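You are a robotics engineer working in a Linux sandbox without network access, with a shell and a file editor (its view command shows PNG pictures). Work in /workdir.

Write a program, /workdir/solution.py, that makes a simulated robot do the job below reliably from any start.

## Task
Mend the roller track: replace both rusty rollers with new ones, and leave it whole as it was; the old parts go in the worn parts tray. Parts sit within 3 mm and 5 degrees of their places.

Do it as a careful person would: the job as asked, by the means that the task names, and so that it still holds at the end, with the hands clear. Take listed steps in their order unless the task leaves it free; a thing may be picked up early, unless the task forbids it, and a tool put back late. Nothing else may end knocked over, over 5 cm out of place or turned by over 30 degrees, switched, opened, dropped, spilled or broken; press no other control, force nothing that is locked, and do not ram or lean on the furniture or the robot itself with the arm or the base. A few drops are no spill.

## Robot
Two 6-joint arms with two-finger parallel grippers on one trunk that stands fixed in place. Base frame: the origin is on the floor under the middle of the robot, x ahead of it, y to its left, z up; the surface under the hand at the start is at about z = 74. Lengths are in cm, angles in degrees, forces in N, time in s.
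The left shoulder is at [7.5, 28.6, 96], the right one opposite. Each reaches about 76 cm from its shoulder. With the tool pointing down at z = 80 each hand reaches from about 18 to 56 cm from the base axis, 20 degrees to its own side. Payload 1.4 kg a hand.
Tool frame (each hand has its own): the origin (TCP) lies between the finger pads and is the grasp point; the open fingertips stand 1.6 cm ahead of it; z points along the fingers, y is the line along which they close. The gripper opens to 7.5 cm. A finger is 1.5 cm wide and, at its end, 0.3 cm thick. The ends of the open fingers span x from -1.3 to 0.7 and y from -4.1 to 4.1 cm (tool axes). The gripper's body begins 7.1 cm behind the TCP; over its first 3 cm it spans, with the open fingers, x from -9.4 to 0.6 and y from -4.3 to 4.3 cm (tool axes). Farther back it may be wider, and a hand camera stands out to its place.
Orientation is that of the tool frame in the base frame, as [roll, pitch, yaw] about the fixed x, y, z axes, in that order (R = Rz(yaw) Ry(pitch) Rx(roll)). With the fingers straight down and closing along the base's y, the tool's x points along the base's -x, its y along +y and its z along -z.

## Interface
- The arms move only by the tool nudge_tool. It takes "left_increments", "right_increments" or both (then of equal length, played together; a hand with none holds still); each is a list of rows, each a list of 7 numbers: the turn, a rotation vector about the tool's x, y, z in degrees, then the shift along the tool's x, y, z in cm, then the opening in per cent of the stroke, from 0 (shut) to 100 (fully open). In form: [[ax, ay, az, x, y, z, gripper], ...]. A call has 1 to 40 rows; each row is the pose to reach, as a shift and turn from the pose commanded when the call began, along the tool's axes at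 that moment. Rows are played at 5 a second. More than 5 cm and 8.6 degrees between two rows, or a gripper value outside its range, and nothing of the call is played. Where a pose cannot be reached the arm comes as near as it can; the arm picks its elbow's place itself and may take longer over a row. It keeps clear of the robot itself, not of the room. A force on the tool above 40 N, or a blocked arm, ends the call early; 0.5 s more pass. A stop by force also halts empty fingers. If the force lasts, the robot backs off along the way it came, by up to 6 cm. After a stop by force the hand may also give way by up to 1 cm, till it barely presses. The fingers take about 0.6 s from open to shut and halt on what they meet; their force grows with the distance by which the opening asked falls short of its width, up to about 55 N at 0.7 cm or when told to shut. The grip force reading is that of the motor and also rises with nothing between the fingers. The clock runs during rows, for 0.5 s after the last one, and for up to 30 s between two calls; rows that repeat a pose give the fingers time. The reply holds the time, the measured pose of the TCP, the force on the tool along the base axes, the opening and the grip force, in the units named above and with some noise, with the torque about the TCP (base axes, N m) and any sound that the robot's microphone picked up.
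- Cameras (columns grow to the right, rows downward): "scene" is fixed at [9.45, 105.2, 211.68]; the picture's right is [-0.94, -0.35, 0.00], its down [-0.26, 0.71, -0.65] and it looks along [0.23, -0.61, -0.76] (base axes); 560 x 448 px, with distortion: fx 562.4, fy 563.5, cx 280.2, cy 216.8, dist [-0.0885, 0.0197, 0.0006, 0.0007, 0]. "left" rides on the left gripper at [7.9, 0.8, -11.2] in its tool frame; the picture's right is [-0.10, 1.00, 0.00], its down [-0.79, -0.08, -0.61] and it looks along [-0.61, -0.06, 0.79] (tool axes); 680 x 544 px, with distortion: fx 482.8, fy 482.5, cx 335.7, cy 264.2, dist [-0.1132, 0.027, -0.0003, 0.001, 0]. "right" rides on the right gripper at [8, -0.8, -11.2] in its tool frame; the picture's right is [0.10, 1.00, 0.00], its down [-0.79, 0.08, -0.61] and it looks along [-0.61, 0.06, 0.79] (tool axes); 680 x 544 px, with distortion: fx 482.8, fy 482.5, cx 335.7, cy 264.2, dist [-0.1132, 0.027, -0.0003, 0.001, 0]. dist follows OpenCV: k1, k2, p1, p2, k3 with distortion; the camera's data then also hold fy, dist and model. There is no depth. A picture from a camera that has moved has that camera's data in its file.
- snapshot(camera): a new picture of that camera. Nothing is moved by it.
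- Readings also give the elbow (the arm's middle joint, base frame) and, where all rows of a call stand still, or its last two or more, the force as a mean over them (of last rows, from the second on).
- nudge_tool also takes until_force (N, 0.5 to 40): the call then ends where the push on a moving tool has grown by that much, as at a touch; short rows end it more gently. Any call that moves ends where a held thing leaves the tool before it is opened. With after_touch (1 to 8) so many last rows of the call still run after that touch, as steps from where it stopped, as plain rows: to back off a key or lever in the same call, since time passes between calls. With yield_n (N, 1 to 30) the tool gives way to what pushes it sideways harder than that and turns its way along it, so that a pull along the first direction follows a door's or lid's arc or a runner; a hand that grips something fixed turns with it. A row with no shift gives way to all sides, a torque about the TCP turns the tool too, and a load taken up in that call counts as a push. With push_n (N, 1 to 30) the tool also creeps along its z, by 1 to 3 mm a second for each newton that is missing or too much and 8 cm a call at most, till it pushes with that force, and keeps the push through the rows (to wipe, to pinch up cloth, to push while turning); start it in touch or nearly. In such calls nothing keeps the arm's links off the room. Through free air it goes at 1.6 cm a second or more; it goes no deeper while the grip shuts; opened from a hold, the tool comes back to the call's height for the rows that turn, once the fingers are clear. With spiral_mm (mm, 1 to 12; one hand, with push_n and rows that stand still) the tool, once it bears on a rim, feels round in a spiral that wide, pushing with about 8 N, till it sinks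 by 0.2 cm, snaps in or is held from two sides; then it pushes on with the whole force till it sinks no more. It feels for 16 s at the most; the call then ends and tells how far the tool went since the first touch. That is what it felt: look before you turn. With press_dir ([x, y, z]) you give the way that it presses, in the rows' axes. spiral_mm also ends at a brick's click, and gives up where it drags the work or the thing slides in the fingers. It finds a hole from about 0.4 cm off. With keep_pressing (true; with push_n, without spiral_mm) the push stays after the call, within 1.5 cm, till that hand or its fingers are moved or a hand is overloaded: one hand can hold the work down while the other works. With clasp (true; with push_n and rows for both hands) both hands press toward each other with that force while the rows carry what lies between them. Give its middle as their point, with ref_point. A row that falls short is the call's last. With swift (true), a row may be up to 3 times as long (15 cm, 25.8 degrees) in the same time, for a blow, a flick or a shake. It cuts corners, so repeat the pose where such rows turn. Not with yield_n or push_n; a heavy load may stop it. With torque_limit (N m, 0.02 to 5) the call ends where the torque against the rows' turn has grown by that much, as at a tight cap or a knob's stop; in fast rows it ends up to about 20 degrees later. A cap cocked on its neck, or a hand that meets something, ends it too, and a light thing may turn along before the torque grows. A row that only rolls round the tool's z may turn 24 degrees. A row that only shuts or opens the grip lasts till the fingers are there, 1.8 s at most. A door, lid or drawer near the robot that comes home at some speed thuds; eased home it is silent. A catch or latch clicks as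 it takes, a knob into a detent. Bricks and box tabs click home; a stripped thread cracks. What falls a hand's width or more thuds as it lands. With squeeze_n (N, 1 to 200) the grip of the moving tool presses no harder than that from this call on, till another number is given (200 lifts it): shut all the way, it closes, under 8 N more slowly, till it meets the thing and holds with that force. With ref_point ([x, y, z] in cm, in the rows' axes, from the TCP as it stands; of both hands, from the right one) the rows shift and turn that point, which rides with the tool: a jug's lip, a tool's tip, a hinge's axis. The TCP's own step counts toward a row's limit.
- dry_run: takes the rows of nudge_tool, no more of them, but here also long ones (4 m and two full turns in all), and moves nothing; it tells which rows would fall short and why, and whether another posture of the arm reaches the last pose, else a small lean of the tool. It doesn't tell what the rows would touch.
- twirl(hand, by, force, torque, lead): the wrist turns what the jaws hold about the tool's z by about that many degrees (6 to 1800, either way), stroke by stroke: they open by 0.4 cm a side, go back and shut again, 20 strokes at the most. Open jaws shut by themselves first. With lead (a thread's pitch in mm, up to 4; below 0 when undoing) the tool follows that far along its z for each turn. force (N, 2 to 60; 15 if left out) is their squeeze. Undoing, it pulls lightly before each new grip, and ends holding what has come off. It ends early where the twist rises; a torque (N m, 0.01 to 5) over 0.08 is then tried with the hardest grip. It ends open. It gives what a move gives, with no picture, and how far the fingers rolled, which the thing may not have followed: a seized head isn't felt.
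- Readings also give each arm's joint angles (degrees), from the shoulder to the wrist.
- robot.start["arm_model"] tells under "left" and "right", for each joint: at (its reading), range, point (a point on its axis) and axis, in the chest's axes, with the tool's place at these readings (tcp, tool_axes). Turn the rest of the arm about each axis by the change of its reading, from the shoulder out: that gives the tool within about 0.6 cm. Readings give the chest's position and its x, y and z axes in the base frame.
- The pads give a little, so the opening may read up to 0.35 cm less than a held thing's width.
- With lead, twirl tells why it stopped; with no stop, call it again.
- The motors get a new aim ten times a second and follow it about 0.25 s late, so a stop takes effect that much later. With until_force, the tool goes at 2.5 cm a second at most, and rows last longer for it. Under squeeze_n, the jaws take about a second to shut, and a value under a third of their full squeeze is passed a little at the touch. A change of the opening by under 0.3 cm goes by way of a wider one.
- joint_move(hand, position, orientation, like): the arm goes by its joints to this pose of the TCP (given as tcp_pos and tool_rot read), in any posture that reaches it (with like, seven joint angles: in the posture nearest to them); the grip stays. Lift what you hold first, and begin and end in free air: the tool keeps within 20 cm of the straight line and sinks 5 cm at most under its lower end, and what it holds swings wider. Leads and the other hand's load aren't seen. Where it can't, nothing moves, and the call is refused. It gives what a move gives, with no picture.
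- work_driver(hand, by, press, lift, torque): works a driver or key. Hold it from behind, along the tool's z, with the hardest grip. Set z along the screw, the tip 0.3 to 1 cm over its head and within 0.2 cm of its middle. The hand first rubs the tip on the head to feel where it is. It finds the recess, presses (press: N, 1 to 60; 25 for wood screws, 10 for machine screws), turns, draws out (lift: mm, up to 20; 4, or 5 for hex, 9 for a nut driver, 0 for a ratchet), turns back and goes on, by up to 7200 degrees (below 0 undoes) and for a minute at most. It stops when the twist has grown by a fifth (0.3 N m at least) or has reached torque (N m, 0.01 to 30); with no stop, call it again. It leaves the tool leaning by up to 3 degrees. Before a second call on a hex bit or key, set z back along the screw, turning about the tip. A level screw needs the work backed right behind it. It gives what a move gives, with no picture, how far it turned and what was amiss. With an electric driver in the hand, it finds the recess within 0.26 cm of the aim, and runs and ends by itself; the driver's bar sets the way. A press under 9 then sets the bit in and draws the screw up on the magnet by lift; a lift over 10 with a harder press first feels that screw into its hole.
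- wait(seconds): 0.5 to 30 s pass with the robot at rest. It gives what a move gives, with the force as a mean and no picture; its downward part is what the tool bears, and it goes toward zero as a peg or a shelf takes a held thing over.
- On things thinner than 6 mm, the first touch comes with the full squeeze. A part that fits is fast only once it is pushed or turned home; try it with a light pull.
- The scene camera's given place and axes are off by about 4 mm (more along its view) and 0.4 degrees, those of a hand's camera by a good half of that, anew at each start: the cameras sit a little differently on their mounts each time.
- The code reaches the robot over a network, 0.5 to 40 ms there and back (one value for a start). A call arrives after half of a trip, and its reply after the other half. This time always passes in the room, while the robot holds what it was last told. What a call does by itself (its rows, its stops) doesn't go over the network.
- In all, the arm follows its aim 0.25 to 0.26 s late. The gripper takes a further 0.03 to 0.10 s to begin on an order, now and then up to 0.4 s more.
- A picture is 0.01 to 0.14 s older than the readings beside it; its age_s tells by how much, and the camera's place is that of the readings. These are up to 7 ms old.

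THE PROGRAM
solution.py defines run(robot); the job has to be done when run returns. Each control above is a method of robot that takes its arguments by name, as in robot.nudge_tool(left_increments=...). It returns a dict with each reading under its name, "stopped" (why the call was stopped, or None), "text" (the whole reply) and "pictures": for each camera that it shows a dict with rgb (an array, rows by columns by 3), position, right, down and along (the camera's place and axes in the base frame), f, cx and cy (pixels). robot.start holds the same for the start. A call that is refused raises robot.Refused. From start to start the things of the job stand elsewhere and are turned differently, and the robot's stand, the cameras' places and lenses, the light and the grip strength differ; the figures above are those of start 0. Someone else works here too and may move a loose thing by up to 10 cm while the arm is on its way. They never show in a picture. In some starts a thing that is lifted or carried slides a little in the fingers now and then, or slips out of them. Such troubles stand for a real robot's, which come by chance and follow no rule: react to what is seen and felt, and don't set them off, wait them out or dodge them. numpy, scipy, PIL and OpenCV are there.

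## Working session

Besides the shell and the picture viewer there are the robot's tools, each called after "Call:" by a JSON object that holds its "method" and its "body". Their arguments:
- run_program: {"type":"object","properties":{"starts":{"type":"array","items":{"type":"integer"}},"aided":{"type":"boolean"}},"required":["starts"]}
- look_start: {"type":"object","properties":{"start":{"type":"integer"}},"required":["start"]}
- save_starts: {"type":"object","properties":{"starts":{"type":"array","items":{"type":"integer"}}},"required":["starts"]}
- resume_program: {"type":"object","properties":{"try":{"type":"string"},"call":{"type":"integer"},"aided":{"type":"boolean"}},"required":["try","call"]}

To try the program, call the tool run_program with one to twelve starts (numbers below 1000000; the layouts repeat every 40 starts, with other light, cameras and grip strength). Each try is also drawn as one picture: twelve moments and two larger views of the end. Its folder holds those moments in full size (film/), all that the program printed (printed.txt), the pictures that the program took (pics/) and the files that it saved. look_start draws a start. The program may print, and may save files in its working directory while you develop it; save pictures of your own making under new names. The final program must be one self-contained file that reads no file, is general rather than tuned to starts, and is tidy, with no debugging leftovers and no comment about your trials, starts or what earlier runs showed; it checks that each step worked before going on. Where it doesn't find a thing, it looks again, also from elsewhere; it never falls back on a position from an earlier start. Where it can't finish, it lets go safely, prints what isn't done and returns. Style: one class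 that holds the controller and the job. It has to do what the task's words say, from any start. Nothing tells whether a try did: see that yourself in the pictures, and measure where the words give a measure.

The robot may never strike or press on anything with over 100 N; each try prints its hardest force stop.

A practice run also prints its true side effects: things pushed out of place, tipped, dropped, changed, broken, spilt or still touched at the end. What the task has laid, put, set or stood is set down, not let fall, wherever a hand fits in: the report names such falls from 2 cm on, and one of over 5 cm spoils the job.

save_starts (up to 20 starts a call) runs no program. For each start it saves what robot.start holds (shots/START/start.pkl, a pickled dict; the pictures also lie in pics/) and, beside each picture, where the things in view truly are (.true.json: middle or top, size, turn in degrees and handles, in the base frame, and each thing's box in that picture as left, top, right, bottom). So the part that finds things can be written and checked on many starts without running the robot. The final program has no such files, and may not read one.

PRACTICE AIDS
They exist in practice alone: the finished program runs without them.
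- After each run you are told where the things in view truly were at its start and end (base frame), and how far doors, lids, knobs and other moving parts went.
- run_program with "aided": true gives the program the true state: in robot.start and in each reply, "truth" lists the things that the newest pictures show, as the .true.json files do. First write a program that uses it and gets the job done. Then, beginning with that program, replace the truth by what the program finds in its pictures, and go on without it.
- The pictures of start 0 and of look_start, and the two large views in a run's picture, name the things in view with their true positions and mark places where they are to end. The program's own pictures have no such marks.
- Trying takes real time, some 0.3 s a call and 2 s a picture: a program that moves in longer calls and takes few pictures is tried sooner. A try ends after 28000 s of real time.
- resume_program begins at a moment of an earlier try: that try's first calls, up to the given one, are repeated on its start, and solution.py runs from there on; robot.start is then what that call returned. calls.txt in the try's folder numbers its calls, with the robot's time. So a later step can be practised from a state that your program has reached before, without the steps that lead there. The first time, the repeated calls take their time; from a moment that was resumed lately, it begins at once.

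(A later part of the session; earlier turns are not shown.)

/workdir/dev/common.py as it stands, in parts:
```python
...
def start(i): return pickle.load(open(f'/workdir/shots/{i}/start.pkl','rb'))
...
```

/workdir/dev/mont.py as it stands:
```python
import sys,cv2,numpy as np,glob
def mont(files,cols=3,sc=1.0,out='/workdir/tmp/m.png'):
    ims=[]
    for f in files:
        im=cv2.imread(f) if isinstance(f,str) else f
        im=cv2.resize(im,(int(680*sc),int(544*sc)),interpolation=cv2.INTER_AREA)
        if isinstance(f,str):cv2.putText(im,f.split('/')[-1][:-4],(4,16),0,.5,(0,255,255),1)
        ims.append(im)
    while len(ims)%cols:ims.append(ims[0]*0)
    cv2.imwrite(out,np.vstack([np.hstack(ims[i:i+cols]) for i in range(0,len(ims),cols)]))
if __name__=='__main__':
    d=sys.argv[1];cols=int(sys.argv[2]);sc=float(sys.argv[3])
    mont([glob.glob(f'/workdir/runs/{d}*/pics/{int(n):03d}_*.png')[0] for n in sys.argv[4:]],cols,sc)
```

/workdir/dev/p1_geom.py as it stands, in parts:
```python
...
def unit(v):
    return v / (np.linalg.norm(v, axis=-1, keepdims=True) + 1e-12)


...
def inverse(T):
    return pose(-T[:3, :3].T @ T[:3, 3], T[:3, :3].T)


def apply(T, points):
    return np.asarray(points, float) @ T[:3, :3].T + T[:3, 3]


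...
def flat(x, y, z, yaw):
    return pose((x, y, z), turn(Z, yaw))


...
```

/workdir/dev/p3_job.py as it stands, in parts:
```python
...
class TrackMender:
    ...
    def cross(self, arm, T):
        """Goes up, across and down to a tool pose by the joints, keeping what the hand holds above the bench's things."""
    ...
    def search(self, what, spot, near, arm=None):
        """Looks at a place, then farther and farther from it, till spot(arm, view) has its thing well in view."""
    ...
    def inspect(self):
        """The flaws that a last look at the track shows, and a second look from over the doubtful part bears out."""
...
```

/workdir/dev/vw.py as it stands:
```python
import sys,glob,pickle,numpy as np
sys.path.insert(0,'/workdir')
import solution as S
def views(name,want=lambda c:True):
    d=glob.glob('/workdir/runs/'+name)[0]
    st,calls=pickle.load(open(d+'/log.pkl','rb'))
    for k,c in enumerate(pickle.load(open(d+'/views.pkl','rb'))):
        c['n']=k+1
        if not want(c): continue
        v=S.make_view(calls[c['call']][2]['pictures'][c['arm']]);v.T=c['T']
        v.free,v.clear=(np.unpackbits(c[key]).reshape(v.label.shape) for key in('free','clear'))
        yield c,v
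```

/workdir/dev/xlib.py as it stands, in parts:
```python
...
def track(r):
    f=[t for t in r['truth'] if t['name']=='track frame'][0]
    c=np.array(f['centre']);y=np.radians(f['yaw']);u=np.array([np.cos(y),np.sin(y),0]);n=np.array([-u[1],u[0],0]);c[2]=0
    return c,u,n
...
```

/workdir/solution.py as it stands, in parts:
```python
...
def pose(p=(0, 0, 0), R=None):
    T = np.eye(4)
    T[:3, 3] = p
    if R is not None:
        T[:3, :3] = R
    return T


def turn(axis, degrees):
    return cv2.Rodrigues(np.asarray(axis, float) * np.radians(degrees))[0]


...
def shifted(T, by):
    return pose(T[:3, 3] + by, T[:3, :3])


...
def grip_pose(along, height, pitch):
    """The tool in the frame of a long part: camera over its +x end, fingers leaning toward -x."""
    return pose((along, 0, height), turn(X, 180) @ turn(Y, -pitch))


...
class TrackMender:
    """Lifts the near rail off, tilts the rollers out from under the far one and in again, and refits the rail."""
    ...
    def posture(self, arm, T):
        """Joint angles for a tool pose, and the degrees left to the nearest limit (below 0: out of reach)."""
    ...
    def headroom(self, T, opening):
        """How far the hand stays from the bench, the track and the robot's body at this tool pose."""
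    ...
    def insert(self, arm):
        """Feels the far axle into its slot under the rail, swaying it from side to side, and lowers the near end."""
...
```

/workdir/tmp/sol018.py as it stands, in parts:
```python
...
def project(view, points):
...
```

Call:
{"method": "run_program", "body": {"starts": [68,69,70,71,72,73,74,75]}}

```text
start 68: the program ran to its end; ended at 430 s after 192 calls; force stops 0; side effects: none; picture: runs/019_start68/film.png
truly, at the start (base frame, cm): track frame middle [50.6, -8.7, 77.0], turned -72.0 degrees; track roller middle [46.6, 3.9, 77.8], turned -72.0 degrees; track roller middle [37.0, 23.1, 76.8], turned -3.0 degrees; track roller middle [50.6, -8.7, 77.8], turned -72.0 degrees; track roller middle [43.6, 22.8, 76.8], turned -3.0 degrees; track roller middle [54.6, -21.3, 77.8], turned -72.0 degrees; guide rail middle [42.1, -11.4, 79.8], turned -72.0 degrees; guide rail middle [59.0, -6.0, 79.8], turned -72.0 degrees; rusty roller middle [48.6, -2.4, 77.8], turned -72.0 degrees; rusty roller middle [52.6, -15.0, 77.8], turned -72.0 degrees; worn parts tray top [47.5, -41.9, 74.4], turned -75.0 degrees; roller rest middle [47.0, 22.6, 75.6], turned -3.0 degrees; worn parts tray middle [47.5, -41.9, 76.0], turned -75.0 degrees
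truly, at the end (base frame, cm): track frame middle [50.6, -8.7, 77.0], turned -72.0 degrees; track roller middle [46.6, 3.8, 77.8], turned -72.0 degrees; track roller middle [48.6, -2.4, 77.8], turned 108.0 degrees; track roller middle [50.6, -8.8, 77.8], turned -72.0 degrees; track roller middle [52.6, -15.0, 77.8], turned 108.0 degrees; track roller middle [54.6, -21.3, 77.8], turned -72.0 degrees; guide rail middle [42.1, -11.4, 79.8], turned -73.0 degrees; guide rail middle [59.0, -6.0, 79.8], turned -72.0 degrees; rusty roller middle [47.7, -45.9, 76.4], turned -76.0 degrees; rusty roller middle [46.2, -39.0, 76.4], turned -76.0 degrees; worn parts tray top [47.5, -41.9, 74.4], turned -75.0 degrees; worn parts tray middle [47.5, -41.9, 76.0], turned -75.0 degrees; roller rest middle [47.0, 22.6, 75.6], turned -4.0 degrees
Trouble: the left arm stopped: stopped in row 9 (left hand): the held thing left the tool; the commanded pose is now the measured one
Trouble: the right arm stopped: injected
The track is mended and the rusty rollers are in the tray.
END 430.0 56 2

start 69: the program ran to its end; ended at 488 s after 98 calls; force stops 0; side effects: none; picture: runs/019_start69/film.png
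truly, at the start (base frame, cm): track frame middle [54.6, -13.5, 77.0], turned -95.0 degrees; track roller middle [55.7, -0.3, 77.8], turned -95.0 degrees; track roller middle [36.9, 21.1, 76.8], turned 1.0 degrees; track roller middle [54.6, -13.5, 77.8], turned -95.0 degrees; track roller middle [43.5, 21.3, 76.8], turned 1.0 degrees; track roller middle [53.4, -26.6, 77.8], turned -95.0 degrees; guide rail middle [45.8, -12.7, 79.8], turned -95.0 degrees; guide rail middle [63.4, -14.3, 79.8], turned -95.0 degrees; rusty roller middle [55.2, -6.9, 77.8], turned -95.0 degrees; rusty roller middle [54.0, -20.1, 77.8], turned -95.0 degrees; worn parts tray top [50.0, -44.2, 74.4], turned -80.0 degrees; roller rest middle [46.9, 21.4, 75.6], turned 1.0 degrees; worn parts tray middle [50.0, -44.2, 76.0], turned -80.0 degrees
truly, at the end (base frame, cm): track frame middle [54.6, -13.5, 77.0], turned -95.0 degrees; track roller middle [55.7, -0.4, 77.8], turned -95.0 degrees; track roller middle [36.9, 21.1, 76.8], turned 1.0 degrees; track roller middle [54.6, -13.5, 77.8], turned -95.0 degrees; track roller middle [43.5, 21.3, 76.8], turned 1.0 degrees; track roller middle [53.4, -26.7, 77.8], turned -95.0 degrees; guide rail middle [39.2, -11.7, 74.9], turned -97.0 degrees; guide rail middle [63.4, -14.3, 79.8], turned -95.0 degrees; rusty roller middle [55.1, -7.0, 77.8], turned -95.0 degrees; rusty roller middle [54.0, -20.1, 77.8], turned -95.0 degrees; worn parts tray top [50.0, -44.2, 74.4], turned -80.0 degrees; worn parts tray middle [50.0, -44.2, 76.0], turned -80.0 degrees; roller rest middle [46.9, 21.4, 75.6], turned 1.0 degrees
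Trouble: the right arm stopped: injected
Trouble: the part is not where it was
Trouble: the part is not where it was
Trouble: the part is not where it was
Trouble: the fingers did not close on the part alone
Trouble: the part is not where it was
Trouble: the part is not where it was
Trouble: the fingers did not close on the part alone
Trouble: the part is not where it was
Trouble: the part is not where it was
Trouble: the fingers did not close on the part alone
Trouble: the part is not where it was
Not done: slot 2 still holds a rusty roller; slot 4 still holds a rusty roller; not every rusty roller is in the tray; the near rail is off
END 487.6 38 12

start 70: the program ran to its end; ended at 492 s after 197 calls; force stops 0; side effects: none; picture: runs/019_start70/film.png
truly, at the start (base frame, cm): track frame middle [35.8, -10.7, 77.0], turned -55.0 degrees; track roller middle [28.3, 0.2, 77.8], turned -55.0 degrees; track roller middle [24.1, 20.5, 76.8], turned 10.0 degrees; track roller middle [35.8, -10.7, 77.8], turned -55.0 degrees; track roller middle [30.6, 21.7, 76.8], turned 10.0 degrees; track roller middle [43.3, -21.5, 77.8], turned -55.0 degrees; guide rail middle [28.5, -15.7, 79.8], turned -55.0 degrees; guide rail middle [43.1, -5.6, 79.8], turned -55.0 degrees; rusty roller middle [32.0, -5.3, 77.8], turned -55.0 degrees; rusty roller middle [39.6, -16.1, 77.8], turned -55.0 degrees; worn parts tray top [37.6, -47.0, 74.4], turned -119.0 degrees; roller rest middle [33.9, 22.3, 75.6], turned 10.0 degrees; worn parts tray middle [37.6, -47.0, 76.0], turned -119.0 degrees; leaflet middle [72.1, -11.8, 87.3], turned -92.0 degrees
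truly, at the end (base frame, cm): track frame middle [35.8, -10.7, 77.0], turned -55.0 degrees; track roller middle [28.3, 0.1, 77.8], turned -55.0 degrees; track roller middle [39.6, -16.1, 77.8], turned 125.0 degrees; track roller middle [35.8, -10.7, 77.8], turned -55.0 degrees; track roller middle [32.1, -5.2, 77.8], turned 125.0 degrees; track roller middle [43.4, -21.6, 77.8], turned -55.0 degrees; guide rail middle [28.5, -15.7, 79.8], turned -55.0 degrees; guide rail middle [43.1, -5.6, 79.8], turned -55.0 degrees; rusty roller middle [35.6, -50.6, 76.4], turned -117.0 degrees; rusty roller middle [38.6, -44.2, 76.4], turned -117.0 degrees; worn parts tray top [37.7, -47.0, 74.4], turned -119.0 degrees; worn parts tray middle [37.7, -47.0, 76.0], turned -119.0 degrees; roller rest middle [33.8, 22.2, 75.6], turned 10.0 degrees
Trouble: the right arm stopped: injected
The track is mended and the rusty rollers are in the tray.
END 492.4 57 1

start 71: the program ran to its end; ended at 393 s after 192 calls; force stops 0; side effects: none; picture: runs/019_start71/film.png
truly, at the start (base frame, cm): track frame middle [51.2, -8.8, 77.0], turned -117.0 degrees; track roller middle [57.2, 2.9, 77.8], turned -117.0 degrees; track roller middle [39.1, 26.0, 76.8], turned 0.0 degrees; track roller middle [51.2, -8.8, 77.8], turned -117.0 degrees; track roller middle [45.7, 26.0, 76.8], turned 0.0 degrees; track roller middle [45.1, -20.5, 77.8], turned -117.0 degrees; guide rail middle [43.3, -4.7, 79.8], turned -117.0 degrees; guide rail middle [59.0, -12.9, 79.8], turned -117.0 degrees; rusty roller middle [54.2, -3.0, 77.8], turned -117.0 degrees; rusty roller middle [48.1, -14.7, 77.8], turned -117.0 degrees; worn parts tray top [46.4, -44.8, 74.4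], turned -79.0 degrees; roller rest middle [49.0, 26.0, 75.6], turned 0.0 degrees; worn parts tray middle [46.4, -44.8, 76.0], turned -79.0 degrees
truly, at the end (base frame, cm): track frame middle [51.2, -8.8, 77.0], turned -117.0 degrees; track roller middle [57.2, 2.9, 77.8], turned -117.0 degrees; track roller middle [54.1, -2.9, 77.8], turned 63.0 degrees; track roller middle [51.2, -8.8, 77.8], turned -117.0 degrees; track roller middle [48.2, -14.7, 77.8], turned -117.0 degrees; track roller middle [45.1, -20.5, 77.8], turned -117.0 degrees; guide rail middle [43.3, -4.7, 79.8], turned -117.0 degrees; guide rail middle [59.0, -12.9, 79.8], turned -117.0 degrees; rusty roller middle [46.0, -48.5, 76.4], turned -79.0 degrees; rusty roller middle [44.6, -41.2, 76.4], turned -79.0 degrees; worn parts tray top [46.4, -44.8, 74.4], turned -79.0 degrees; worn parts tray middle [46.4, -44.8, 76.0], turned -79.0 degrees; roller rest middle [49.1, 26.1, 75.6], turned 0.0 degrees
Trouble: the part is not where it was
Trouble: the right arm stopped: injected
The track is mended and the rusty rollers are in the tray.
END 393.4 56 2

start 72: the program ran to its end; ended at 662 s after 178 calls; force stops 0; side effects: none; picture: runs/019_start72/film.png
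truly, at the start (base frame, cm): track frame middle [38.3, -10.2, 77.0], turned -74.0 degrees; track roller middle [34.7, 2.5, 77.8], turned -74.0 degrees; track roller middle [31.1, 25.0, 76.8], turned -10.0 degrees; track roller middle [38.3, -10.2, 77.8], turned -74.0 degrees; track roller middle [37.6, 23.8, 76.8], turned -10.0 degrees; track roller middle [41.9, -22.9, 77.8], turned -74.0 degrees; guide rail middle [29.8, -12.6, 79.8], turned -74.0 degrees; guide rail middle [46.8, -7.8, 79.8], turned -74.0 degrees; rusty roller middle [36.5, -3.9, 77.8], turned -74.0 degrees; rusty roller middle [40.1, -16.6, 77.8], turned -74.0 degrees; worn parts tray top [32.5, -48.5, 74.4], turned -61.0 degrees; roller rest middle [40.9, 23.2, 75.6], turned -10.0 degrees; leaflet middle [64.8, -22.2, 87.3], turned -92.0 degrees; worn parts tray middle [32.5, -48.5, 76.0], turned -61.0 degrees
truly, at the end (base frame, cm): track frame middle [38.3, -10.2, 77.0], turned -74.0 degrees; track roller middle [34.7, 2.4, 77.8], turned -74.0 degrees; track roller middle [40.0, -16.6, 77.8], turned -74.0 degrees; track roller middle [38.3, -10.3, 77.8], turned -74.0 degrees; track roller middle [36.6, -3.8, 77.8], turned 106.0 degrees; track roller middle [41.9, -23.0, 77.8], turned -74.0 degrees; guide rail middle [27.6, -18.2, 74.9], turned -74.0 degrees; guide rail middle [46.8, -7.8, 79.8], turned -74.0 degrees; rusty roller middle [34.0, -52.3, 76.4], turned -61.0 degrees; rusty roller middle [30.3, -46.0, 76.4], turned -60.0 degrees; worn parts tray top [32.5, -48.5, 74.4], turned -61.0 degrees; worn parts tray middle [32.5, -48.5, 76.0], turned -61.0 degrees; roller rest middle [40.8, 23.1, 75.6], turned -10.0 degrees
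Trouble: the right arm stopped: injected
Trouble: the part is not where it was
Trouble: the part is not where it was
Trouble: the part is not where it was
Trouble: the part is not where it was
Trouble: the part is not where it was
Trouble: the part is not where it was
Trouble: the part is not where it was
Trouble: the part is not where it was
Trouble: the part is not where it was
Trouble: the part is not where it was
Trouble: the part is not where it was
Not done: the near rail is off
END 662.0 60 12

start 73: the program ran to its end; ended at 431 s after 182 calls; force stops 0; side effects: none; picture: runs/019_start73/film.png
truly, at the start (base frame, cm): track frame middle [51.3, -7.6, 77.0], turned -82.0 degrees; track roller middle [49.4, 5.5, 77.8], turned -82.0 degrees; track roller middle [41.3, 22.7, 76.8], turned -1.0 degrees; track roller middle [51.3, -7.6, 77.8], turned -82.0 degrees; track roller middle [47.9, 22.6, 76.8], turned -1.0 degrees; track roller middle [53.3, -20.7, 77.8], turned -82.0 degrees; guide rail middle [42.6, -8.9, 79.8], turned -82.0 degrees; guide rail middle [60.1, -6.3, 79.8], turned -82.0 degrees; rusty roller middle [50.4, -1.1, 77.8], turned -82.0 degrees; rusty roller middle [52.3, -14.1, 77.8], turned -82.0 degrees; worn parts tray top [58.7, -40.7, 74.4], turned -100.0 degrees; roller rest middle [51.3, 22.6, 75.6], turned -1.0 degrees
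truly, at the end (base frame, cm): track frame middle [51.3, -7.6, 77.0], turned -82.0 degrees; track roller middle [49.4, 5.5, 77.8], turned -82.0 degrees; track roller middle [50.5, -1.1, 77.8], turned 98.0 degrees; track roller middle [51.3, -7.5, 77.8], turned -82.0 degrees; track roller middle [52.4, -14.1, 77.8], turned -82.0 degrees; track roller middle [53.3, -20.6, 77.8], turned -82.0 degrees; guide rail middle [42.6, -8.9, 79.8], turned -81.0 degrees; guide rail middle [60.1, -6.3, 79.8], turned -82.0 degrees; rusty roller middle [57.0, -44.1, 76.4], turned -99.0 degrees; rusty roller middle [58.4, -37.0, 76.4], turned -100.0 degrees; worn parts tray top [58.7, -40.7, 74.4], turned -100.0 degrees; roller rest middle [50.7, 22.6, 75.6], turned -1.0 degrees; worn parts tray middle [58.7, -40.7, 76.0], turned -100.0 degrees
Trouble: the right arm stopped: stopped in row 8 (right hand): the held thing left the tool; the commanded pose is now the measured one
Trouble: the right arm stopped: injected
The track is mended and the rusty rollers are in the tray.
END 430.8 53 2

start 74: the program ran to its end; ended at 691 s after 221 calls; force stops 0; side effects: none; picture: runs/019_start74/film.png
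truly, at the start (base frame, cm): track frame middle [41.5, -17.8, 77.0], turned -121.0 degrees; track roller middle [48.3, -6.5, 77.8], turned -121.0 degrees; track roller middle [37.7, 18.0, 76.8], turned -7.0 degrees; track roller middle [41.5, -17.8, 77.8], turned -121.0 degrees; track roller middle [44.2, 17.2, 76.8], turned -7.0 degrees; track roller middle [34.7, -29.1, 77.8], turned -121.0 degrees; guide rail middle [33.9, -13.2, 79.8], turned -121.0 degrees; guide rail middle [49.1, -22.3, 79.8], turned -121.0 degrees; rusty roller middle [44.9, -12.1, 77.8], turned -121.0 degrees; rusty roller middle [38.1, -23.5, 77.8], turned -121.0 degrees; worn parts tray top [45.2, -53.6, 74.4], turned -96.0 degrees; roller rest middle [47.6, 16.8, 75.6], turned -7.0 degrees; worn parts tray middle [45.2, -53.6, 76.0], turned -96.0 degrees
truly, at the end (base frame, cm): track frame middle [41.5, -17.8, 77.0], turned -121.0 degrees; track roller middle [48.3, -6.4, 77.8], turned -121.0 degrees; track roller middle [38.1, -23.4, 77.8], turned -121.0 degrees; track roller middle [41.5, -17.8, 77.8], turned -121.0 degrees; track roller middle [44.9, -12.1, 77.8], turned 59.0 degrees; track roller middle [34.8, -29.1, 77.8], turned -121.0 degrees; guide rail middle [47.4, -17.2, 80.7], turned -115.0 degrees; guide rail middle [49.1, -22.3, 79.8], turned -121.0 degrees; rusty roller middle [44.2, -57.4, 76.4], turned -96.0 degrees; rusty roller middle [44.9, -50.6, 76.4], turned -96.0 degrees; worn parts tray top [45.2, -53.7, 74.4], turned -96.0 degrees; worn parts tray middle [45.2, -53.7, 76.0], turned -96.0 degrees; roller rest middle [46.9, 16.8, 75.6], turned -6.0 degrees
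Trouble: the part is not where it was
Trouble: the part is not where it was
Trouble: the part is not where it was
Trouble: the right arm stopped: injected
Trouble: the fingers did not close on the part alone
Trouble: the part is not where it was
Trouble: the part is not where it was
Trouble: the part is not where it was
Trouble: the part is not where it was
Trouble: the part is not where it was
Trouble: the fingers did not close on the part alone
Trouble: the part is not where it was
Not done: the near rail is off
END 690.6 78 12

start 75: the program ran to its end; ended at 539 s after 218 calls; force stops 5, the hardest at 46 N; side effects: none; picture: runs/019_start75/film.png
truly, at the start (base frame, cm): track frame middle [40.0, -0.8, 77.0], turned -92.0 degrees; track roller middle [40.3, 12.4, 77.8], turned -92.0 degrees; track roller middle [41.9, 35.3, 76.8], turned -20.0 degrees; track roller middle [40.0, -0.8, 77.8], turned -92.0 degrees; track roller middle [48.1, 33.1, 76.8], turned -20.0 degrees; track roller middle [39.6, -14.0, 77.8], turned -92.0 degrees; guide rail middle [31.1, -0.6, 79.8], turned -92.0 degrees; guide rail middle [48.8, -1.0, 79.8], turned -92.0 degrees; rusty roller middle [40.1, 5.8, 77.8], turned -92.0 degrees; rusty roller middle [39.8, -7.4, 77.8], turned -92.0 degrees; worn parts tray top [44.8, -36.7, 74.4], turned -80.0 degrees; worn parts tray middle [44.8, -36.7, 76.0], turned -80.0 degrees; roller rest middle [51.3, 32.0, 75.6], turned -20.0 degrees
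truly, at the end (base frame, cm): track frame middle [40.0, -0.8, 77.0], turned -92.0 degrees; track roller middle [40.3, 12.4, 77.8], turned -92.0 degrees; track roller middle [40.2, 5.8, 77.8], turned -91.0 degrees; track roller middle [40.0, -0.8, 77.8], turned -92.0 degrees; track roller middle [39.9, -7.3, 77.8], turned -92.0 degrees; track roller middle [39.6, -14.0, 77.8], turned -92.0 degrees; guide rail middle [29.1, -0.2, 75.2], turned -92.0 degrees; guide rail middle [48.8, -1.0, 79.8], turned -92.0 degrees; rusty roller middle [44.1, -40.6, 76.4], turned -78.0 degrees; rusty roller middle [43.1, -33.8, 76.4], turned -78.0 degrees; worn parts tray top [44.8, -36.7, 74.4], turned -80.0 degrees; worn parts tray middle [44.8, -36.7, 76.0], turned -80.0 degrees; roller rest middle [50.8, 32.1, 75.6], turned -20.0 degrees
Trouble: the right arm stopped: injected
Trouble: the part is not where it was
Trouble: the fingers met something on their way down
Trouble: the right arm stopped: stopped in row 3 (right hand): the force on the tool passed its limit at 40 N (the readings are from after the stop); the commanded pose is now the measured one
Trouble: the right arm stopped: stopped in row 5 (right hand): the force on the tool passed its limit at 40 N (the readings are from after the stop); the commanded pose is now the measured one
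Trouble: the right arm stopped: stopped in row 6 (right hand): the force on the tool passed its limit at 45 N (the readings are from after the stop); the commanded pose is now the measured one
Trouble: the fingers met something on their way down
Trouble: the fingers met something on their way down
Trouble: the right arm stopped: stopped in row 1 (right hand): the force on the tool passed its limit at 46 N (the readings are from after the stop); the commanded pose is now the measured one
Trouble: the fingers met something on their way down
Trouble: the part is not where it was
Trouble: the right arm stopped: stopped in row 3 (right hand): the force on the tool passed its limit at 40 N (the readings are from after the stop); the commanded pose is now the measured one
Not done: the near rail is off
END 539.0 69 12
```

```bash
cd /workdir/dev; python3 sm.py 019 | cut -c1-330; for n in 71 74; do echo == $n; grep -v '^  track\|^  move' ../runs/019_start$n/dev.txt | grep -B7 'TROUBLE the part is not' | cut -c1-150 | head -26; done
```

```text
019_start68 <T2> rT20[pop](lay 0,-17) rR30 rR30 lS30 STOPPED 156.4 [43.67 22.31 82.43] [-31.61   3.13   8.43] 7 stopped in row 9 (left hand): the held thing left the tool; the commanded pose is now the !the left arm stopped: stopped in row 9 (!  lS30(lay -38,-7) rS35+= lS30+= rT20 DROP[2.2, -16.6, 5.9] !the right arm stopped: in
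019_start69 <T1M> rT20[pop] DROP[4.6, -10.6, 13.1] !the right arm stopped: injected!  rT20 !the part is not where it was!  rT20 !the part is not where it was!  rT20 !the part is not where it was!  rT20 !the fingers did not close on the part al!  rT20 !the part is not where it was!  rT20 !the part is not where it was!  rT20 !the 
019_start70 <T1M> rT20[pop] DROP[9.6, 1.4, 13.8] !the right arm stopped: injected!  rT20(lay 36,-1) rR25 rR30 lS30(lay -1,19) lS30+=? lS20(lay -5,20) rS30+= rT20.[snap].
019_start71 <T2M> rT20[pop](lay 0,-17) rR39 rR30 lS30(lay -21,-30) rS35 !the part is not where it was!  rS35+= lS35+= rT20 DROP[2.5, -13.1, 12.2][thud] !the right arm stopped: injected!  rT20.[snap].
019_start72 <T2> rT20[pop](lay 5,-15) rR30 rR30 rS35+= lS30+= rT20 DROP[6.9, -14.3, 6.1] !the right arm stopped: injected!  lT20 !the part is not where it was!  rT20 !the part is not where it was!  rT20 !the part is not where it was!  rT8 !the part is not where it was!  rT0 !the part is not where it was!  rT14 !the part is not w
019_start73 <T1M> rT20[pop] STOPPED 49.6 [ 43.66 -12.52  85.15] [ 3.5  -8.57 11.15] 1 stopped in row 8 (right hand): the held thing left the tool; the commanded pose is now the !the right arm stopped: stopped in row 8!  rT20 DROP[2.7, -14.3, 13.2][thud] !the right arm stopped: injected!  rT14(lay 0,-17) rR30 rR30 lS30(lay -29,-1
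019_start74 <T2M> rT20[pop](lay 1,19) rR30 rR30 rS30+= lS39 !the part is not where it was!  lS39 !the part is not where it was!  lS39 !the part is not where it was!  lS39+= rT20 DROP[-0.7, 4.8, 14.9] !the right arm stopped: injected! ?????? rT20 !the fingers did not close on the part al!  rT20 !the part is not where it was!  rT2
019_start75 <T2L> rT20[pop](lay 48,-11) rR30 rR30 lS30+= lS30+= rT20 DROP[3.1, -8.0, 10.3] !the right arm stopped: injected!  rT20 !the part is not where it was!  rT14 !the fingers met something on their way d!  rT8 STOPPED 343.5 [28.68 -4.45 80.61] [  3.08 -10.89   6.61] None stopped in row 3 (right hand): the force on the tool
== 71
  part 28 [33.41 17.63 75.86] [ 0.41 -0.37 -0.74 -2.82  0.08  0.98] sup 0.28 44 [0.05 0.09 0.2  0.01 1.79 0.84]
search a stray roller 28 [33.18 22.09] [33.47 22.86 75.71]
option [33.47 22.86] 4.5 1 left 4.8
option [33.47 22.86] 0 3 right 4.8
PICK right 7 [33.47 22.86 75.71] -89.83727509252884 [2.  0.  0.3] -35.0
  part 29 [33.62 24.54 75.85] [ 0.15  1.67  0.15 -3.29  0.05  0.86] sup 0.86 64 [0.3  0.02 0.05 0.01 0.78 0.15]
  part 30 [33.11 24.07 75.57] [-0.51 -0.46 -0.28 -1.79  0.01  0.9 ] sup 0.60 64 [0.14 0.01 0.03 0.01 0.27 0.12]
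TROUBLE the part is not where it was
== 74
  part 27 [44.41 19.05 76.17] [-0.09 -2.95 -0.43 -2.    0.37  1.69] sup 0.40 66 [0.03 0.09 0.13 0.01 1.84 1.19]
search a new roller 27 [44.33 17.01] [44.07 16.93 76.31]
option [44.07 16.93] 0 1 left 3.5
option [44.07 16.93] 2.5 1 left 8.0
PICK left 7 [44.07 16.93 76.31] 83.50517019900124 [3.  0.  0.3] -39.0
  part 28 [43.87 16.68 76.34] [-0.2  -0.25  0.04  0.45 -0.05 -0.23] sup 0.97 70 [0.29 0.01 0.06 0.01 0.85 0.16]
  part 29 [43.84 16.37 76.3 ] [-0.03 -0.3  -0.05 -0.19  0.03 -0.27] sup 0.73 93 [0.07 0.01 0.02 0.01 0.15 0.09]
TROUBLE the part is not where it was
--
  part 30 [44.3  21.19 77.16] [ 0.87 -0.18 -1.14 -3.54  0.69 -3.38] sup 0.31 50 [0.15 0.22 0.31 0.01 2.3  1.66]
search a new roller 30 [44.33 17.01] [44.12 16.87 76.62]
option [44.12 16.87] 0 1 left 3.5
option [44.12 16.87] 2.5 1 left 8.0
PICK left 7 [44.12 16.87 76.62] 81.97406033533045 [3.  0.  0.3] -39.0
  part 31 [43.86 16.71 76.34] [-0.26 -0.15 -0.28  2.4  -0.3   1.21] sup 0.99 67 [0.29 0.01 0.07 0.01 0.92 0.21]
  part 32 [43.85 16.37 76.31] [-0.01 -0.34 -0.03  0.23 -0.03 -0.16] sup 0.75 93 [0.07 0.01 0.03 0.01 0.15 0.09]
TROUBLE the part is not where it was
--
  part 33 [43.84 16.97 76.25] [ 0.3  -0.39 -0.67 -2.4   0.29 -1.47] sup 0.81 140 [0.09 0.07 0.14 0.01 0.57 0.32]
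search a new roller 33 [44.33 17.01] [43.93 16.85 76.03]
option [43.93 16.85] 0 1 left 3.5
option [43.93 16.85] 2.5 1 left 8.0
PICK left 7 [43.93 16.85 76.03] 83.12681506775291 [3.  0.  0.3] -39.0
  part 34 [43.89 16.63 76.34] [-0.04 -0.22  0.31  0.56 -0.07  0.09] sup 0.97 68 [0.29 0.01 0.06 0.01 0.79 0.16]
  part 35 [43.84 16.38 76.32] [-0.04 -0.25 -0.02 -0.03  0.   -0.19] sup 0.73 91 [0.07 0.01 0.02 0.01 0.15 0.09]
TROUBLE the part is not where it was
```

```bash
cd /workdir/dev; python3 - <<'E'
from mont import mont
import inspect; print(inspect.getsource(mont))
E
cat mv.py; python3 - <<'E'
import cv2,numpy as np
fs=[('74',28),('74',29),('71',30),('69',9),('69',10),('69',11)]
ims=[cv2.resize(cv2.imread('/workdir/runs/019_start%s/v%03d.jpg'%f),None,fx=.7,fy=.7,interpolation=cv2.INTER_AREA) for f in fs]
cv2.imwrite('/workdir/tmp/m.png',np.vstack([np.hstack(ims[:3]),np.hstack(ims[3:])]))
E
grep -h '^  part' ../runs/01[5-9]*/dev.txt | wc -l
```

```text
def mont(files,cols=3,sc=1.0,out='/workdir/tmp/m.png'):
    ims=[]
    for f in files:
        im=cv2.imread(f) if isinstance(f,str) else f
        im=cv2.resize(im,(int(680*sc),int(544*sc)),interpolation=cv2.INTER_AREA)
        if isinstance(f,str):cv2.putText(im,f.split('/')[-1][:-4],(4,16),0,.5,(0,255,255),1)
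        ims.append(im)
    while len(ims)%cols:ims.append(ims[0]*0)
    cv2.imwrite(out,np.vstack([np.hstack(ims[i:i+cols]) for i in range(0,len(ims),cols)]))

import sys,glob
from mont import mont
d=glob.glob(f'/workdir/runs/{sys.argv[1]}*')[0]
mont([f'{d}/v{int(n):03d}.jpg' for n in sys.argv[4:]],int(sys.argv[2]),float(sys.argv[3]))
8409
```

View /workdir/tmp/m.png

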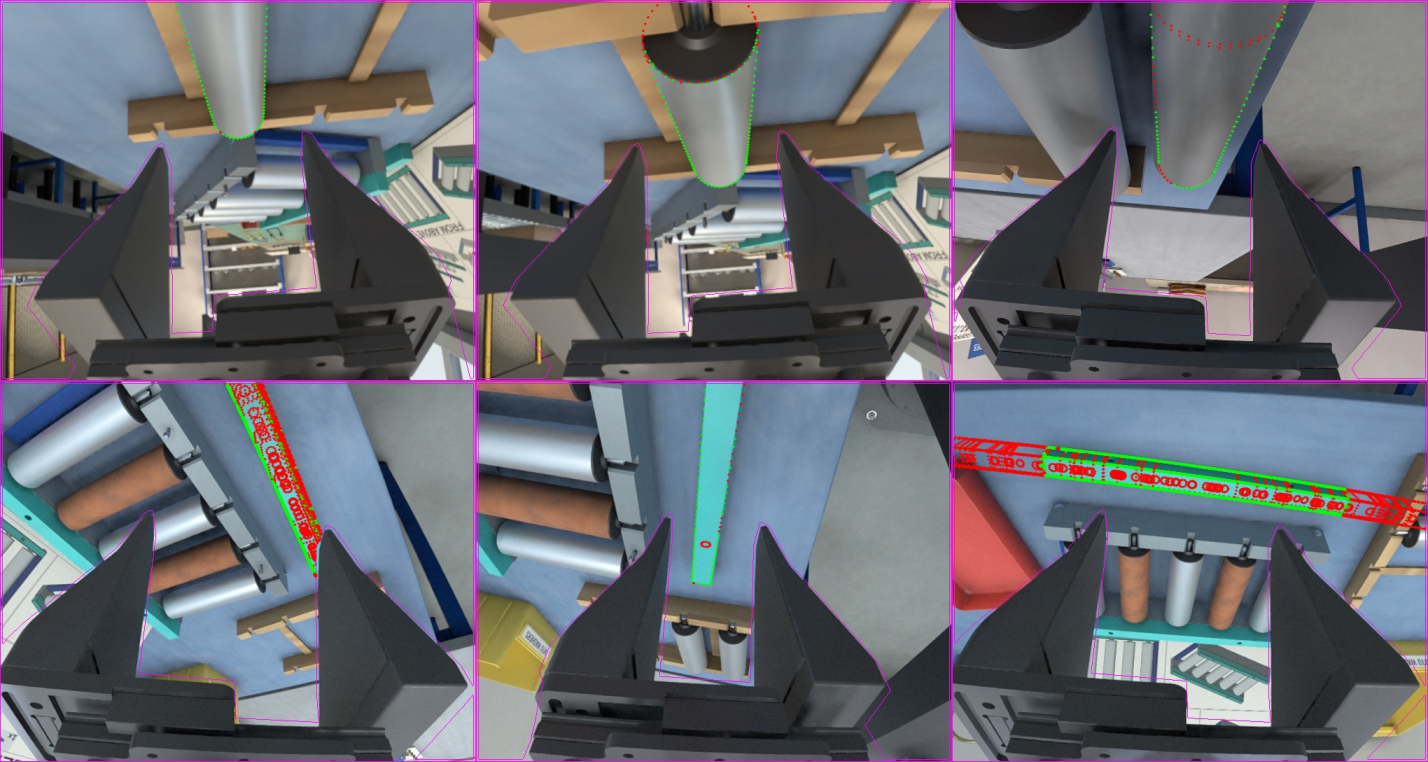

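```bash
cd /workdir/dev; cat > t63.py <<'E'
from vw import views,S
import numpy as np,cv2,sys
ims=[]
for name,c0,yaw in (('019_start69',(39.2,-11.7,74.93),-97),('019_start72',(27.6,-18.2,74.93),-74),('019_start74',(47.4,-17.2,80.7),-115)):
  T=S.flat(*c0,yaw);k=0;seen=[]
  for c,v in views(name,lambda c:'look_over' in c['by'] and c['n']>(8 if '69' in name else 42) and len(c['rails'])==1):
    e=S.apply(S.inverse(T),v.T[:3,3])
    if any(np.linalg.norm(e-s)<4 for s in seen) or abs(e[1])<5: continue
    seen.append(e)
    a=S.unit(np.cross(S.X,e))
    g=np.dstack(np.mgrid[-3:3:1/36,-18.5:18.5:1/36]); P=g[...,1:]*S.X+g[...,:1]*a
    px=S.project(v,S.apply(T,P)).astype(np.float32)
    im=cv2.remap(v.rgb,px,None,cv2.INTER_CUBIC).clip(0,255).astype(np.uint8)[:,:,::-1].copy()
    cv2.putText(im,'%s %d eye %s'%(name,c['n'],e.round()),(5,15),0,.5,(0,255,255),1); ims.append(im); k+=1
    if k==2: break
cv2.imwrite('/workdir/tmp/m.png',np.vstack(ims))
E
python3 t63.py
```

```text
(no output)
```

View /workdir/tmp/m.png

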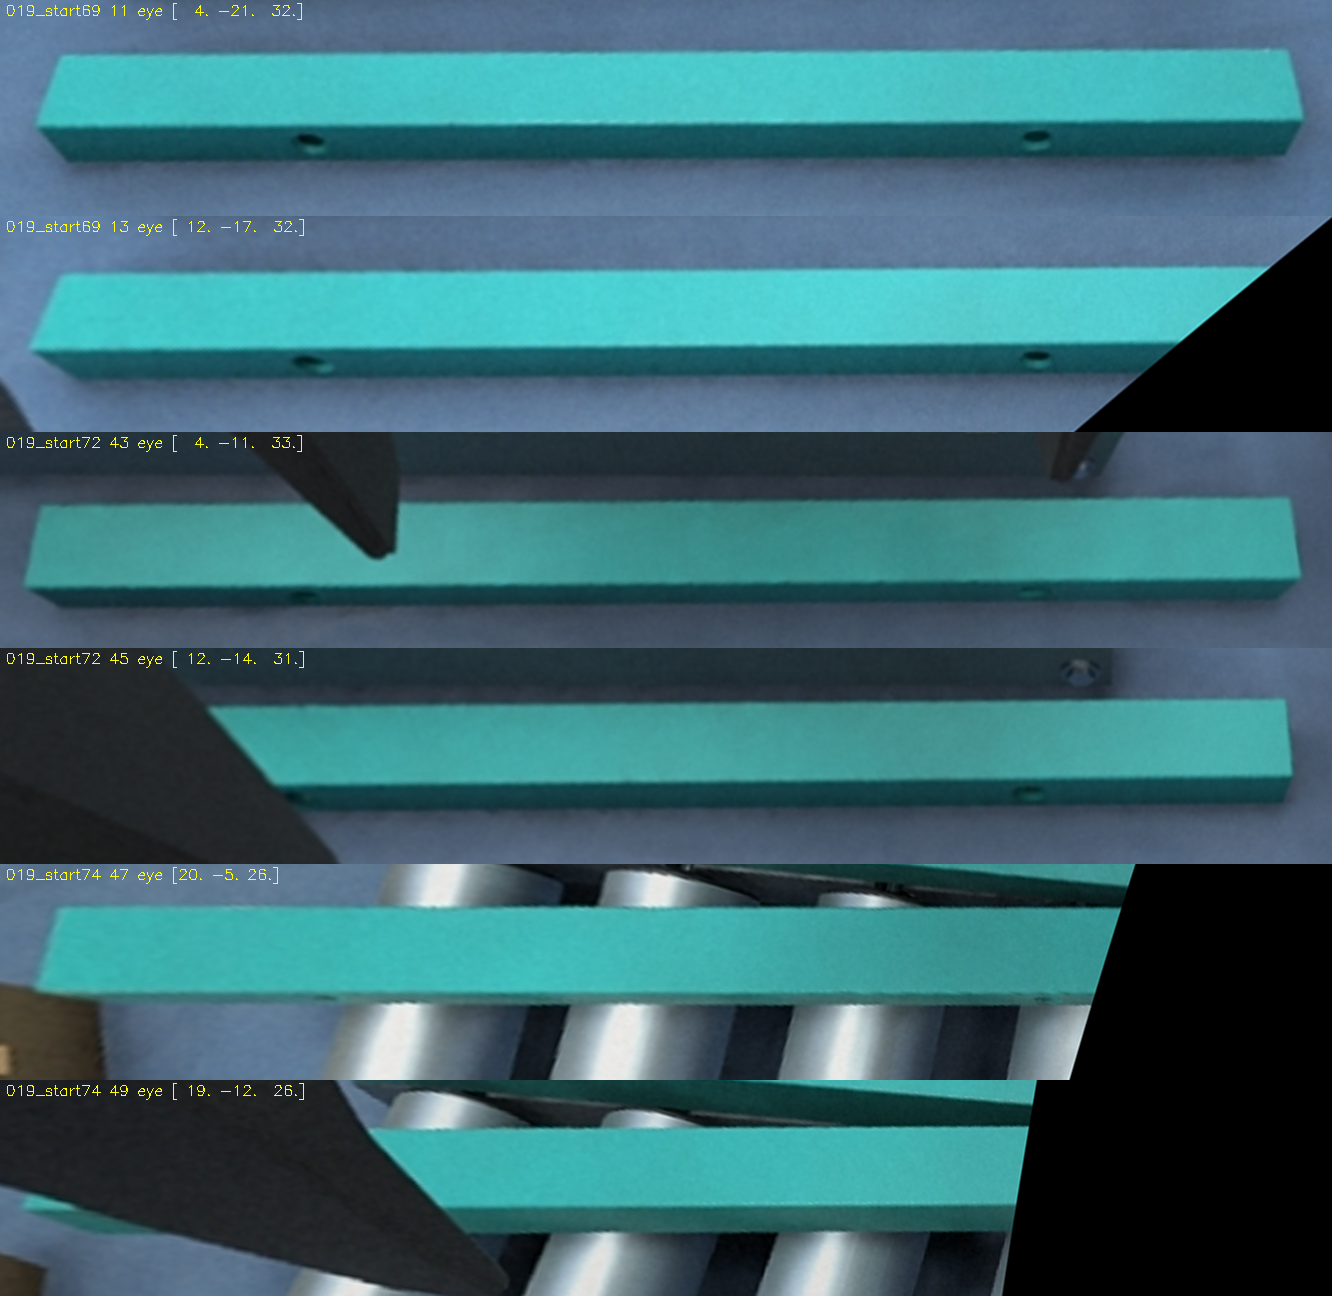

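```bash
cd /workdir/dev; cat > t64.py <<'E'
import glob,re,collections,numpy as np
D=collections.defaultdict(list)
for f in sorted(glob.glob('../runs/01[5-9]*/dev.txt')):
    L=open(f).read().split('\n')
    for i,l in enumerate(L):
        if l.startswith('PICK'):
            p=l.split()[2];k=0
            for m in L[i+1:i+12]:
                if m.startswith('  part'):
                    s,n=re.search(r'sup (\S+) (\d+)',m).groups();D[p,min(k,1)].append((float(s),int(n),f[8:-8],m.split()[1]));k+=1
                elif not m.startswith('  move'): break
for k,v in sorted(D.items()):
    v.sort();print(k,len(v),np.percentile([x[0] for x in v],[5,25,50]).round(2),[x for x in v if not re.search('019_start(69|72)',x[2])][:9])
E
python3 t64.py
```

```text
('1', 0) 88 [0.47 0.68 0.95] [(0.47, 76, '019_start74', '60'), (0.5, 80, '019_start74', '78'), (0.52, 82, '019_start74', '70'), (0.59, 79, '019_start74', '62'), (0.59, 82, '019_start74', '72'), (0.72, 93, '019_start75', '67'), (0.77, 79, '019_start74', '74'), (0.77, 85, '019_start74', '64'), (0.77, 86, '019_start74', '55')]
('1', 1) 68 [0.75 0.91 0.96] [(0.72, 79, '019_start75', '44'), (0.73, 99, '018_start67', '49'), (0.73, 100, '019_start74', '67'), (0.74, 82, '019_start75', '43'), (0.76, 85, '019_start74', '65'), (0.77, 85, '019_start74', '75'), (0.78, 86, '019_start74', '56'), (0.81, 88, '019_start74', '66'), (0.84, 97, '019_start74', '57')]
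('2', 0) 17 [0.85 0.9  0.93] [(0.76, 52, '018_start66', '14'), (0.87, 58, '018_start62', '31'), (0.87, 66, '018_start59', '18'), (0.88, 72, '018_start62', '21'), (0.9, 64, '018_start65', '12'), (0.9, 74, '018_start62', '18'), (0.91, 72, '017_start40', '12'), (0.93, 69, '016_start31', '19'), (0.93, 69, '018_start63', '13')]
('2', 1) 17 [0.59 0.65 0.82] [(0.57, 66, '018_start59', '79'), (0.59, 67, '018_start59', '85'), (0.59, 70, '018_start59', '82'), (0.6, 69, '018_start59', '132'), (0.65, 75, '018_start59', '88'), (0.74, 79, '018_start59', '35'), (0.81, 58, '018_start59', '19'), (0.81, 59, '018_start66', '15'), (0.82, 69, '018_start62', '19')]
('7', 0) 147 [0.92 0.95 0.97] [(0.85, 60, '018_start65', '36'), (0.86, 64, '019_start71', '29'), (0.89, 75, '015_start38', '63'), (0.89, 80, '017_start42', '30'), (0.9, 65, '018_start65', '24'), (0.91, 75, '015_start4', '40'), (0.92, 60, '018_start66', '23'), (0.92, 66, '018_start66', '35'), (0.92, 68, '016_start30', '21')]
('7', 1) 147 [0.84 0.93 0.97] [(0.6, 64, '019_start71', '30'), (0.73, 91, '019_start74', '35'), (0.73, 93, '019_start74', '29'), (0.75, 93, '019_start74', '32'), (0.76, 96, '019_start74', '38'), (0.81, 100, '016_start39', '19'), (0.83, 73, '017_start42', '31'), (0.84, 102, '016_start12', '21'), (0.84, 108, '016_start7', '32')]
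```

```bash
cd /workdir/dev; cat > t65.py <<'E'
import sys,glob,pickle,json,time,numpy as np
sys.path.insert(0,'/workdir')
import solution as S
from itertools import product
S.log=lambda *a:None
from types import SimpleNamespace as N
for n in map(int,sys.argv[1:]):
    st=pickle.load(open(f'/workdir/shots/{n}/start.pkl','rb'))
    tr=json.load(open(glob.glob(f'/workdir/shots/{n}/pics/*scene*.true.json')[0]))['things']
    f=[t for t in tr if t['name']=='track frame'][0]
    m=S.TrackMender(N(start=st));m.track=S.flat(*f['centre'][:2],74,f['yaw']);m.slots=[7]*5
    o=''
    for arm in m.arms[::-1]:
      for way in (0,180):
        best=[]
        for lean in (20,8):
          b=max((min(m.posture(arm,T)[1],m.posture(arm,S.shifted(T,6*S.Z))[1],6*m.headroom(S.shifted(T,1*S.Z),3.5)),y,roll) for y,roll in product((-3,0,3),(60,-60)) for T in [m.track@S.pose((0,y,7.3),S.turn(S.X,roll)@S.turn(S.Z,way))@S.grip_pose(3.7,.9,lean)])
          best.append('%.0f/%d%s'%(b[0],b[1],'+-'[b[2]<0]))
        o+=' %s%d %s'%(arm.name[0],way,' '.join(best))
    print(n,m.track[:2,3].round(),f['yaw'],o,flush=True)
E
(python3 t65.py $(seq 0 19) > ../tmp/a.txt &  python3 t65.py $(seq 20 39) > ../tmp/b.txt; wait); cat ../tmp/a.txt ../tmp/b.txt; python3 -c "
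import pickle;print(pickle.load(open('/workdir/shots/0/start.pkl','rb'))['arm_model']['right']['range'])"
```

```text
0 [49. -9.] -91.0  r0 12/3+ 14/3+ r180 -22/3+ 3/3+ l0 -81/3+ -34/3+ l180 12/3+ 14/3+
1 [37.  2.] -104.0  r0 12/3+ 14/3+ r180 -193/-3- -148/3+ l0 -33/3+ 1/3+ l180 2/3+ 8/3+
2 [34. -6.] -93.0  r0 -6/3+ 2/3+ r180 -138/3+ -72/3+ l0 -150/3+ -84/3+ l180 12/3+ 14/3+
3 [ 50. -15.] -95.0  r0 12/3+ 14/3+ r180 -9/3+ 6/3+ l0 -83/0+ -25/3+ l180 12/3+ 14/3+
4 [ 44. -18.] -107.0  r0 0/3+ 7/3+ r180 -73/3+ -23/3+ l0 -39/3+ -4/3+ l180 12/3+ 14/3+
5 [42. -3.] -77.0  r0 9/3+ 13/3+ r180 -11/3+ 6/3+ l0 -182/3+ -112/3+ l180 12/3+ 14/3+
6 [36. -6.] -74.0  r0 -6/3+ -1/3+ r180 -17/3+ 4/3+ l0 -193/-3- -165/0- l180 12/3+ 14/3+
7 [ 53. -11.] -99.0  r0 12/3+ 14/3+ r180 -35/3+ 0/3+ l0 -28/3+ 1/3+ l180 12/3+ 14/3+
8 [41. -3.] -102.0  r0 12/3+ 14/3+ r180 -169/-3+ -216/3- l0 -42/3+ -4/3+ l180 12/3+ 14/3+
9 [42. -4.] -79.0  r0 7/3+ 12/3+ r180 -16/3+ 5/3+ l0 -172/3+ -104/3+ l180 12/3+ 14/3+
10 [40. -1.] -102.0  r0 12/3+ 14/3+ r180 -177/3+ -107/3+ l0 -40/3+ -2/3+ l180 11/3+ 14/3+
11 [ 43. -13.] -71.0  r0 2/3+ 2/3+ r180 7/3+ 4/3+ l0 -204/3+ -181/3+ l180 12/3+ 14/3+
12 [51. -2.] -103.0  r0 12/3+ 14/3+ r180 -106/3+ -51/3+ l0 3/3+ 10/3+ l180 12/3+ 14/3+
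13 [ 51. -10.] -89.0  r0 12/3+ 14/3+ r180 -2/3+ 8/3+ l0 -82/3+ -35/3+ l180 12/3+ 14/3+
14 [51. -4.] -93.0  r0 12/3+ 14/3+ r180 -48/3+ -9/3+ l0 -42/3+ -6/3+ l180 12/3+ 14/3+
15 [ 51. -19.] -81.0  r0 12/3+ 14/3+ r180 12/3+ 14/3+ l0 -143/3+ -108/3+ l180 12/3+ 9/-3+
16 [ 35. -12.] -78.0  r0 -15/3+ -12/3+ r180 -10/3+ -8/3+ l0 -213/-3- -179/3+ l180 12/3+ 14/3+
17 [42. -4.] -103.0  r0 12/3+ 14/3+ r180 -151/3+ -84/3+ l0 -32/3+ 1/3+ l180 12/3+ 14/3+
18 [31. -5.] -98.0  r0 -6/3+ 6/-3+ r180 -203/3+ -130/3+ l0 -138/3+ -74/3+ l180 10/3+ 14/3+
19 [50. -9.] -79.0  r0 12/3+ 14/3+ r180 9/3+ 14/3+ l0 -149/3+ -82/3+ l180 12/3+ 14/3+
20 [41. -8.] -102.0  r0 2/3+ 12/3+ r180 -132/3+ -68/3+ l0 -57/3+ -15/3+ l180 12/3+ 14/3+
21 [48. -6.] -114.0  r0 12/3+ 14/3+ r180 -167/3+ -98/3+ l0 8/3+ 14/3+ l180 12/3+ 14/3+
22 [ 51. -17.] -76.0  r0 12/3+ 14/3+ r180 12/3+ 14/3+ l0 -171/3+ -110/3+ l180 12/3+ -3/-3+
23 [42.  1.] -77.0  r0 12/3+ 14/3+ r180 -21/3+ 3/3+ l0 -165/3+ -97/3+ l180 12/3+ 14/3+
24 [51. -5.] -91.0  r0 12/3+ 14/3+ r180 -25/3+ 2/3+ l0 -56/3+ -17/3+ l180 12/3+ 14/3+
25 [49. -7.] -94.0  r0 12/3+ 14/3+ r180 -43/3+ -5/3+ l0 -59/3+ -18/3+ l180 12/3+ 14/3+
26 [51. -5.] -86.0  r0 12/3+ 14/3+ r180 -7/3+ 6/3+ l0 -85/3+ -36/3+ l180 12/3+ 14/3+
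27 [ 46. -13.] -54.0  r0 10/3+ 12/3+ r180 7/3+ 10/3+ l0 -247/3+ -226/-3- l180 12/3+ -26/0+
28 [51. -9.] -72.0  r0 12/3+ 14/3+ r180 12/3+ 14/3+ l0 -170/3+ -116/3+ l180 12/3+ 14/3+
29 [ 55. -14.] -95.0  r0 12/3+ 14/3+ r180 -2/3+ 7/3+ l0 -61/3+ -11/3+ l180 12/3+ 14/3+
30 [ 36. -11.] -55.0  r0 -7/3+ -9/3+ r180 -9/3+ -10/3+ l0 -208/3+ -184/-3- l180 12/3+ 9/3+
31 [51. -9.] -117.0  r0 12/3+ 14/3+ r180 -159/3+ -92/3+ l0 12/3+ 14/3+ l180 12/3+ 14/3+
32 [ 38. -10.] -74.0  r0 -6/3+ -3/3+ r180 5/3+ -0/3+ l0 -213/3+ -179/3+ l180 12/3+ 14/3+
33 [51. -8.] -82.0  r0 12/3+ 14/3+ r180 5/3+ 12/3+ l0 -120/3+ -59/3+ l180 12/3+ 14/3+
34 [ 42. -18.] -121.0  r0 -1/3+ 9/3+ r180 -175/3+ -103/3+ l0 4/3+ 10/3+ l180 12/3+ 14/3+
35 [40. -1.] -92.0  r0 12/3+ 14/3+ r180 -215/-3+ -51/3+ l0 -92/3+ -39/3+ l180 12/3+ 14/3+
36 [46.  6.] -38.0  r0 12/3+ 14/3+ r180 12/3+ 14/3+ l0 -188/3- -162/-3- l180 12/3+ 14/3+
37 [42. -4.] -98.0  r0 12/3+ 14/3+ r180 -198/-3+ -63/3+ l0 -57/3+ -15/3+ l180 12/3+ 14/3+
38 [32.  2.] -92.0  r0 9/3+ 14/3+ r180 -187/3+ -115/3+ l0 -148/3+ -80/3+ l180 -4/3+ 5/3+
39 [ 44. -17.] -93.0  r0 -1/3+ 3/3+ r180 -12/3+ 6/3+ l0 -118/3+ -57/3+ l180 12/3+ 14/3+
[[-148.0, 173.0], [-88.0, 118.0], [0.0, 0.0], [2.0, 175.0], [-88.0, 88.0], [2.0, 178.0], [-118.0, 118.0]]
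```

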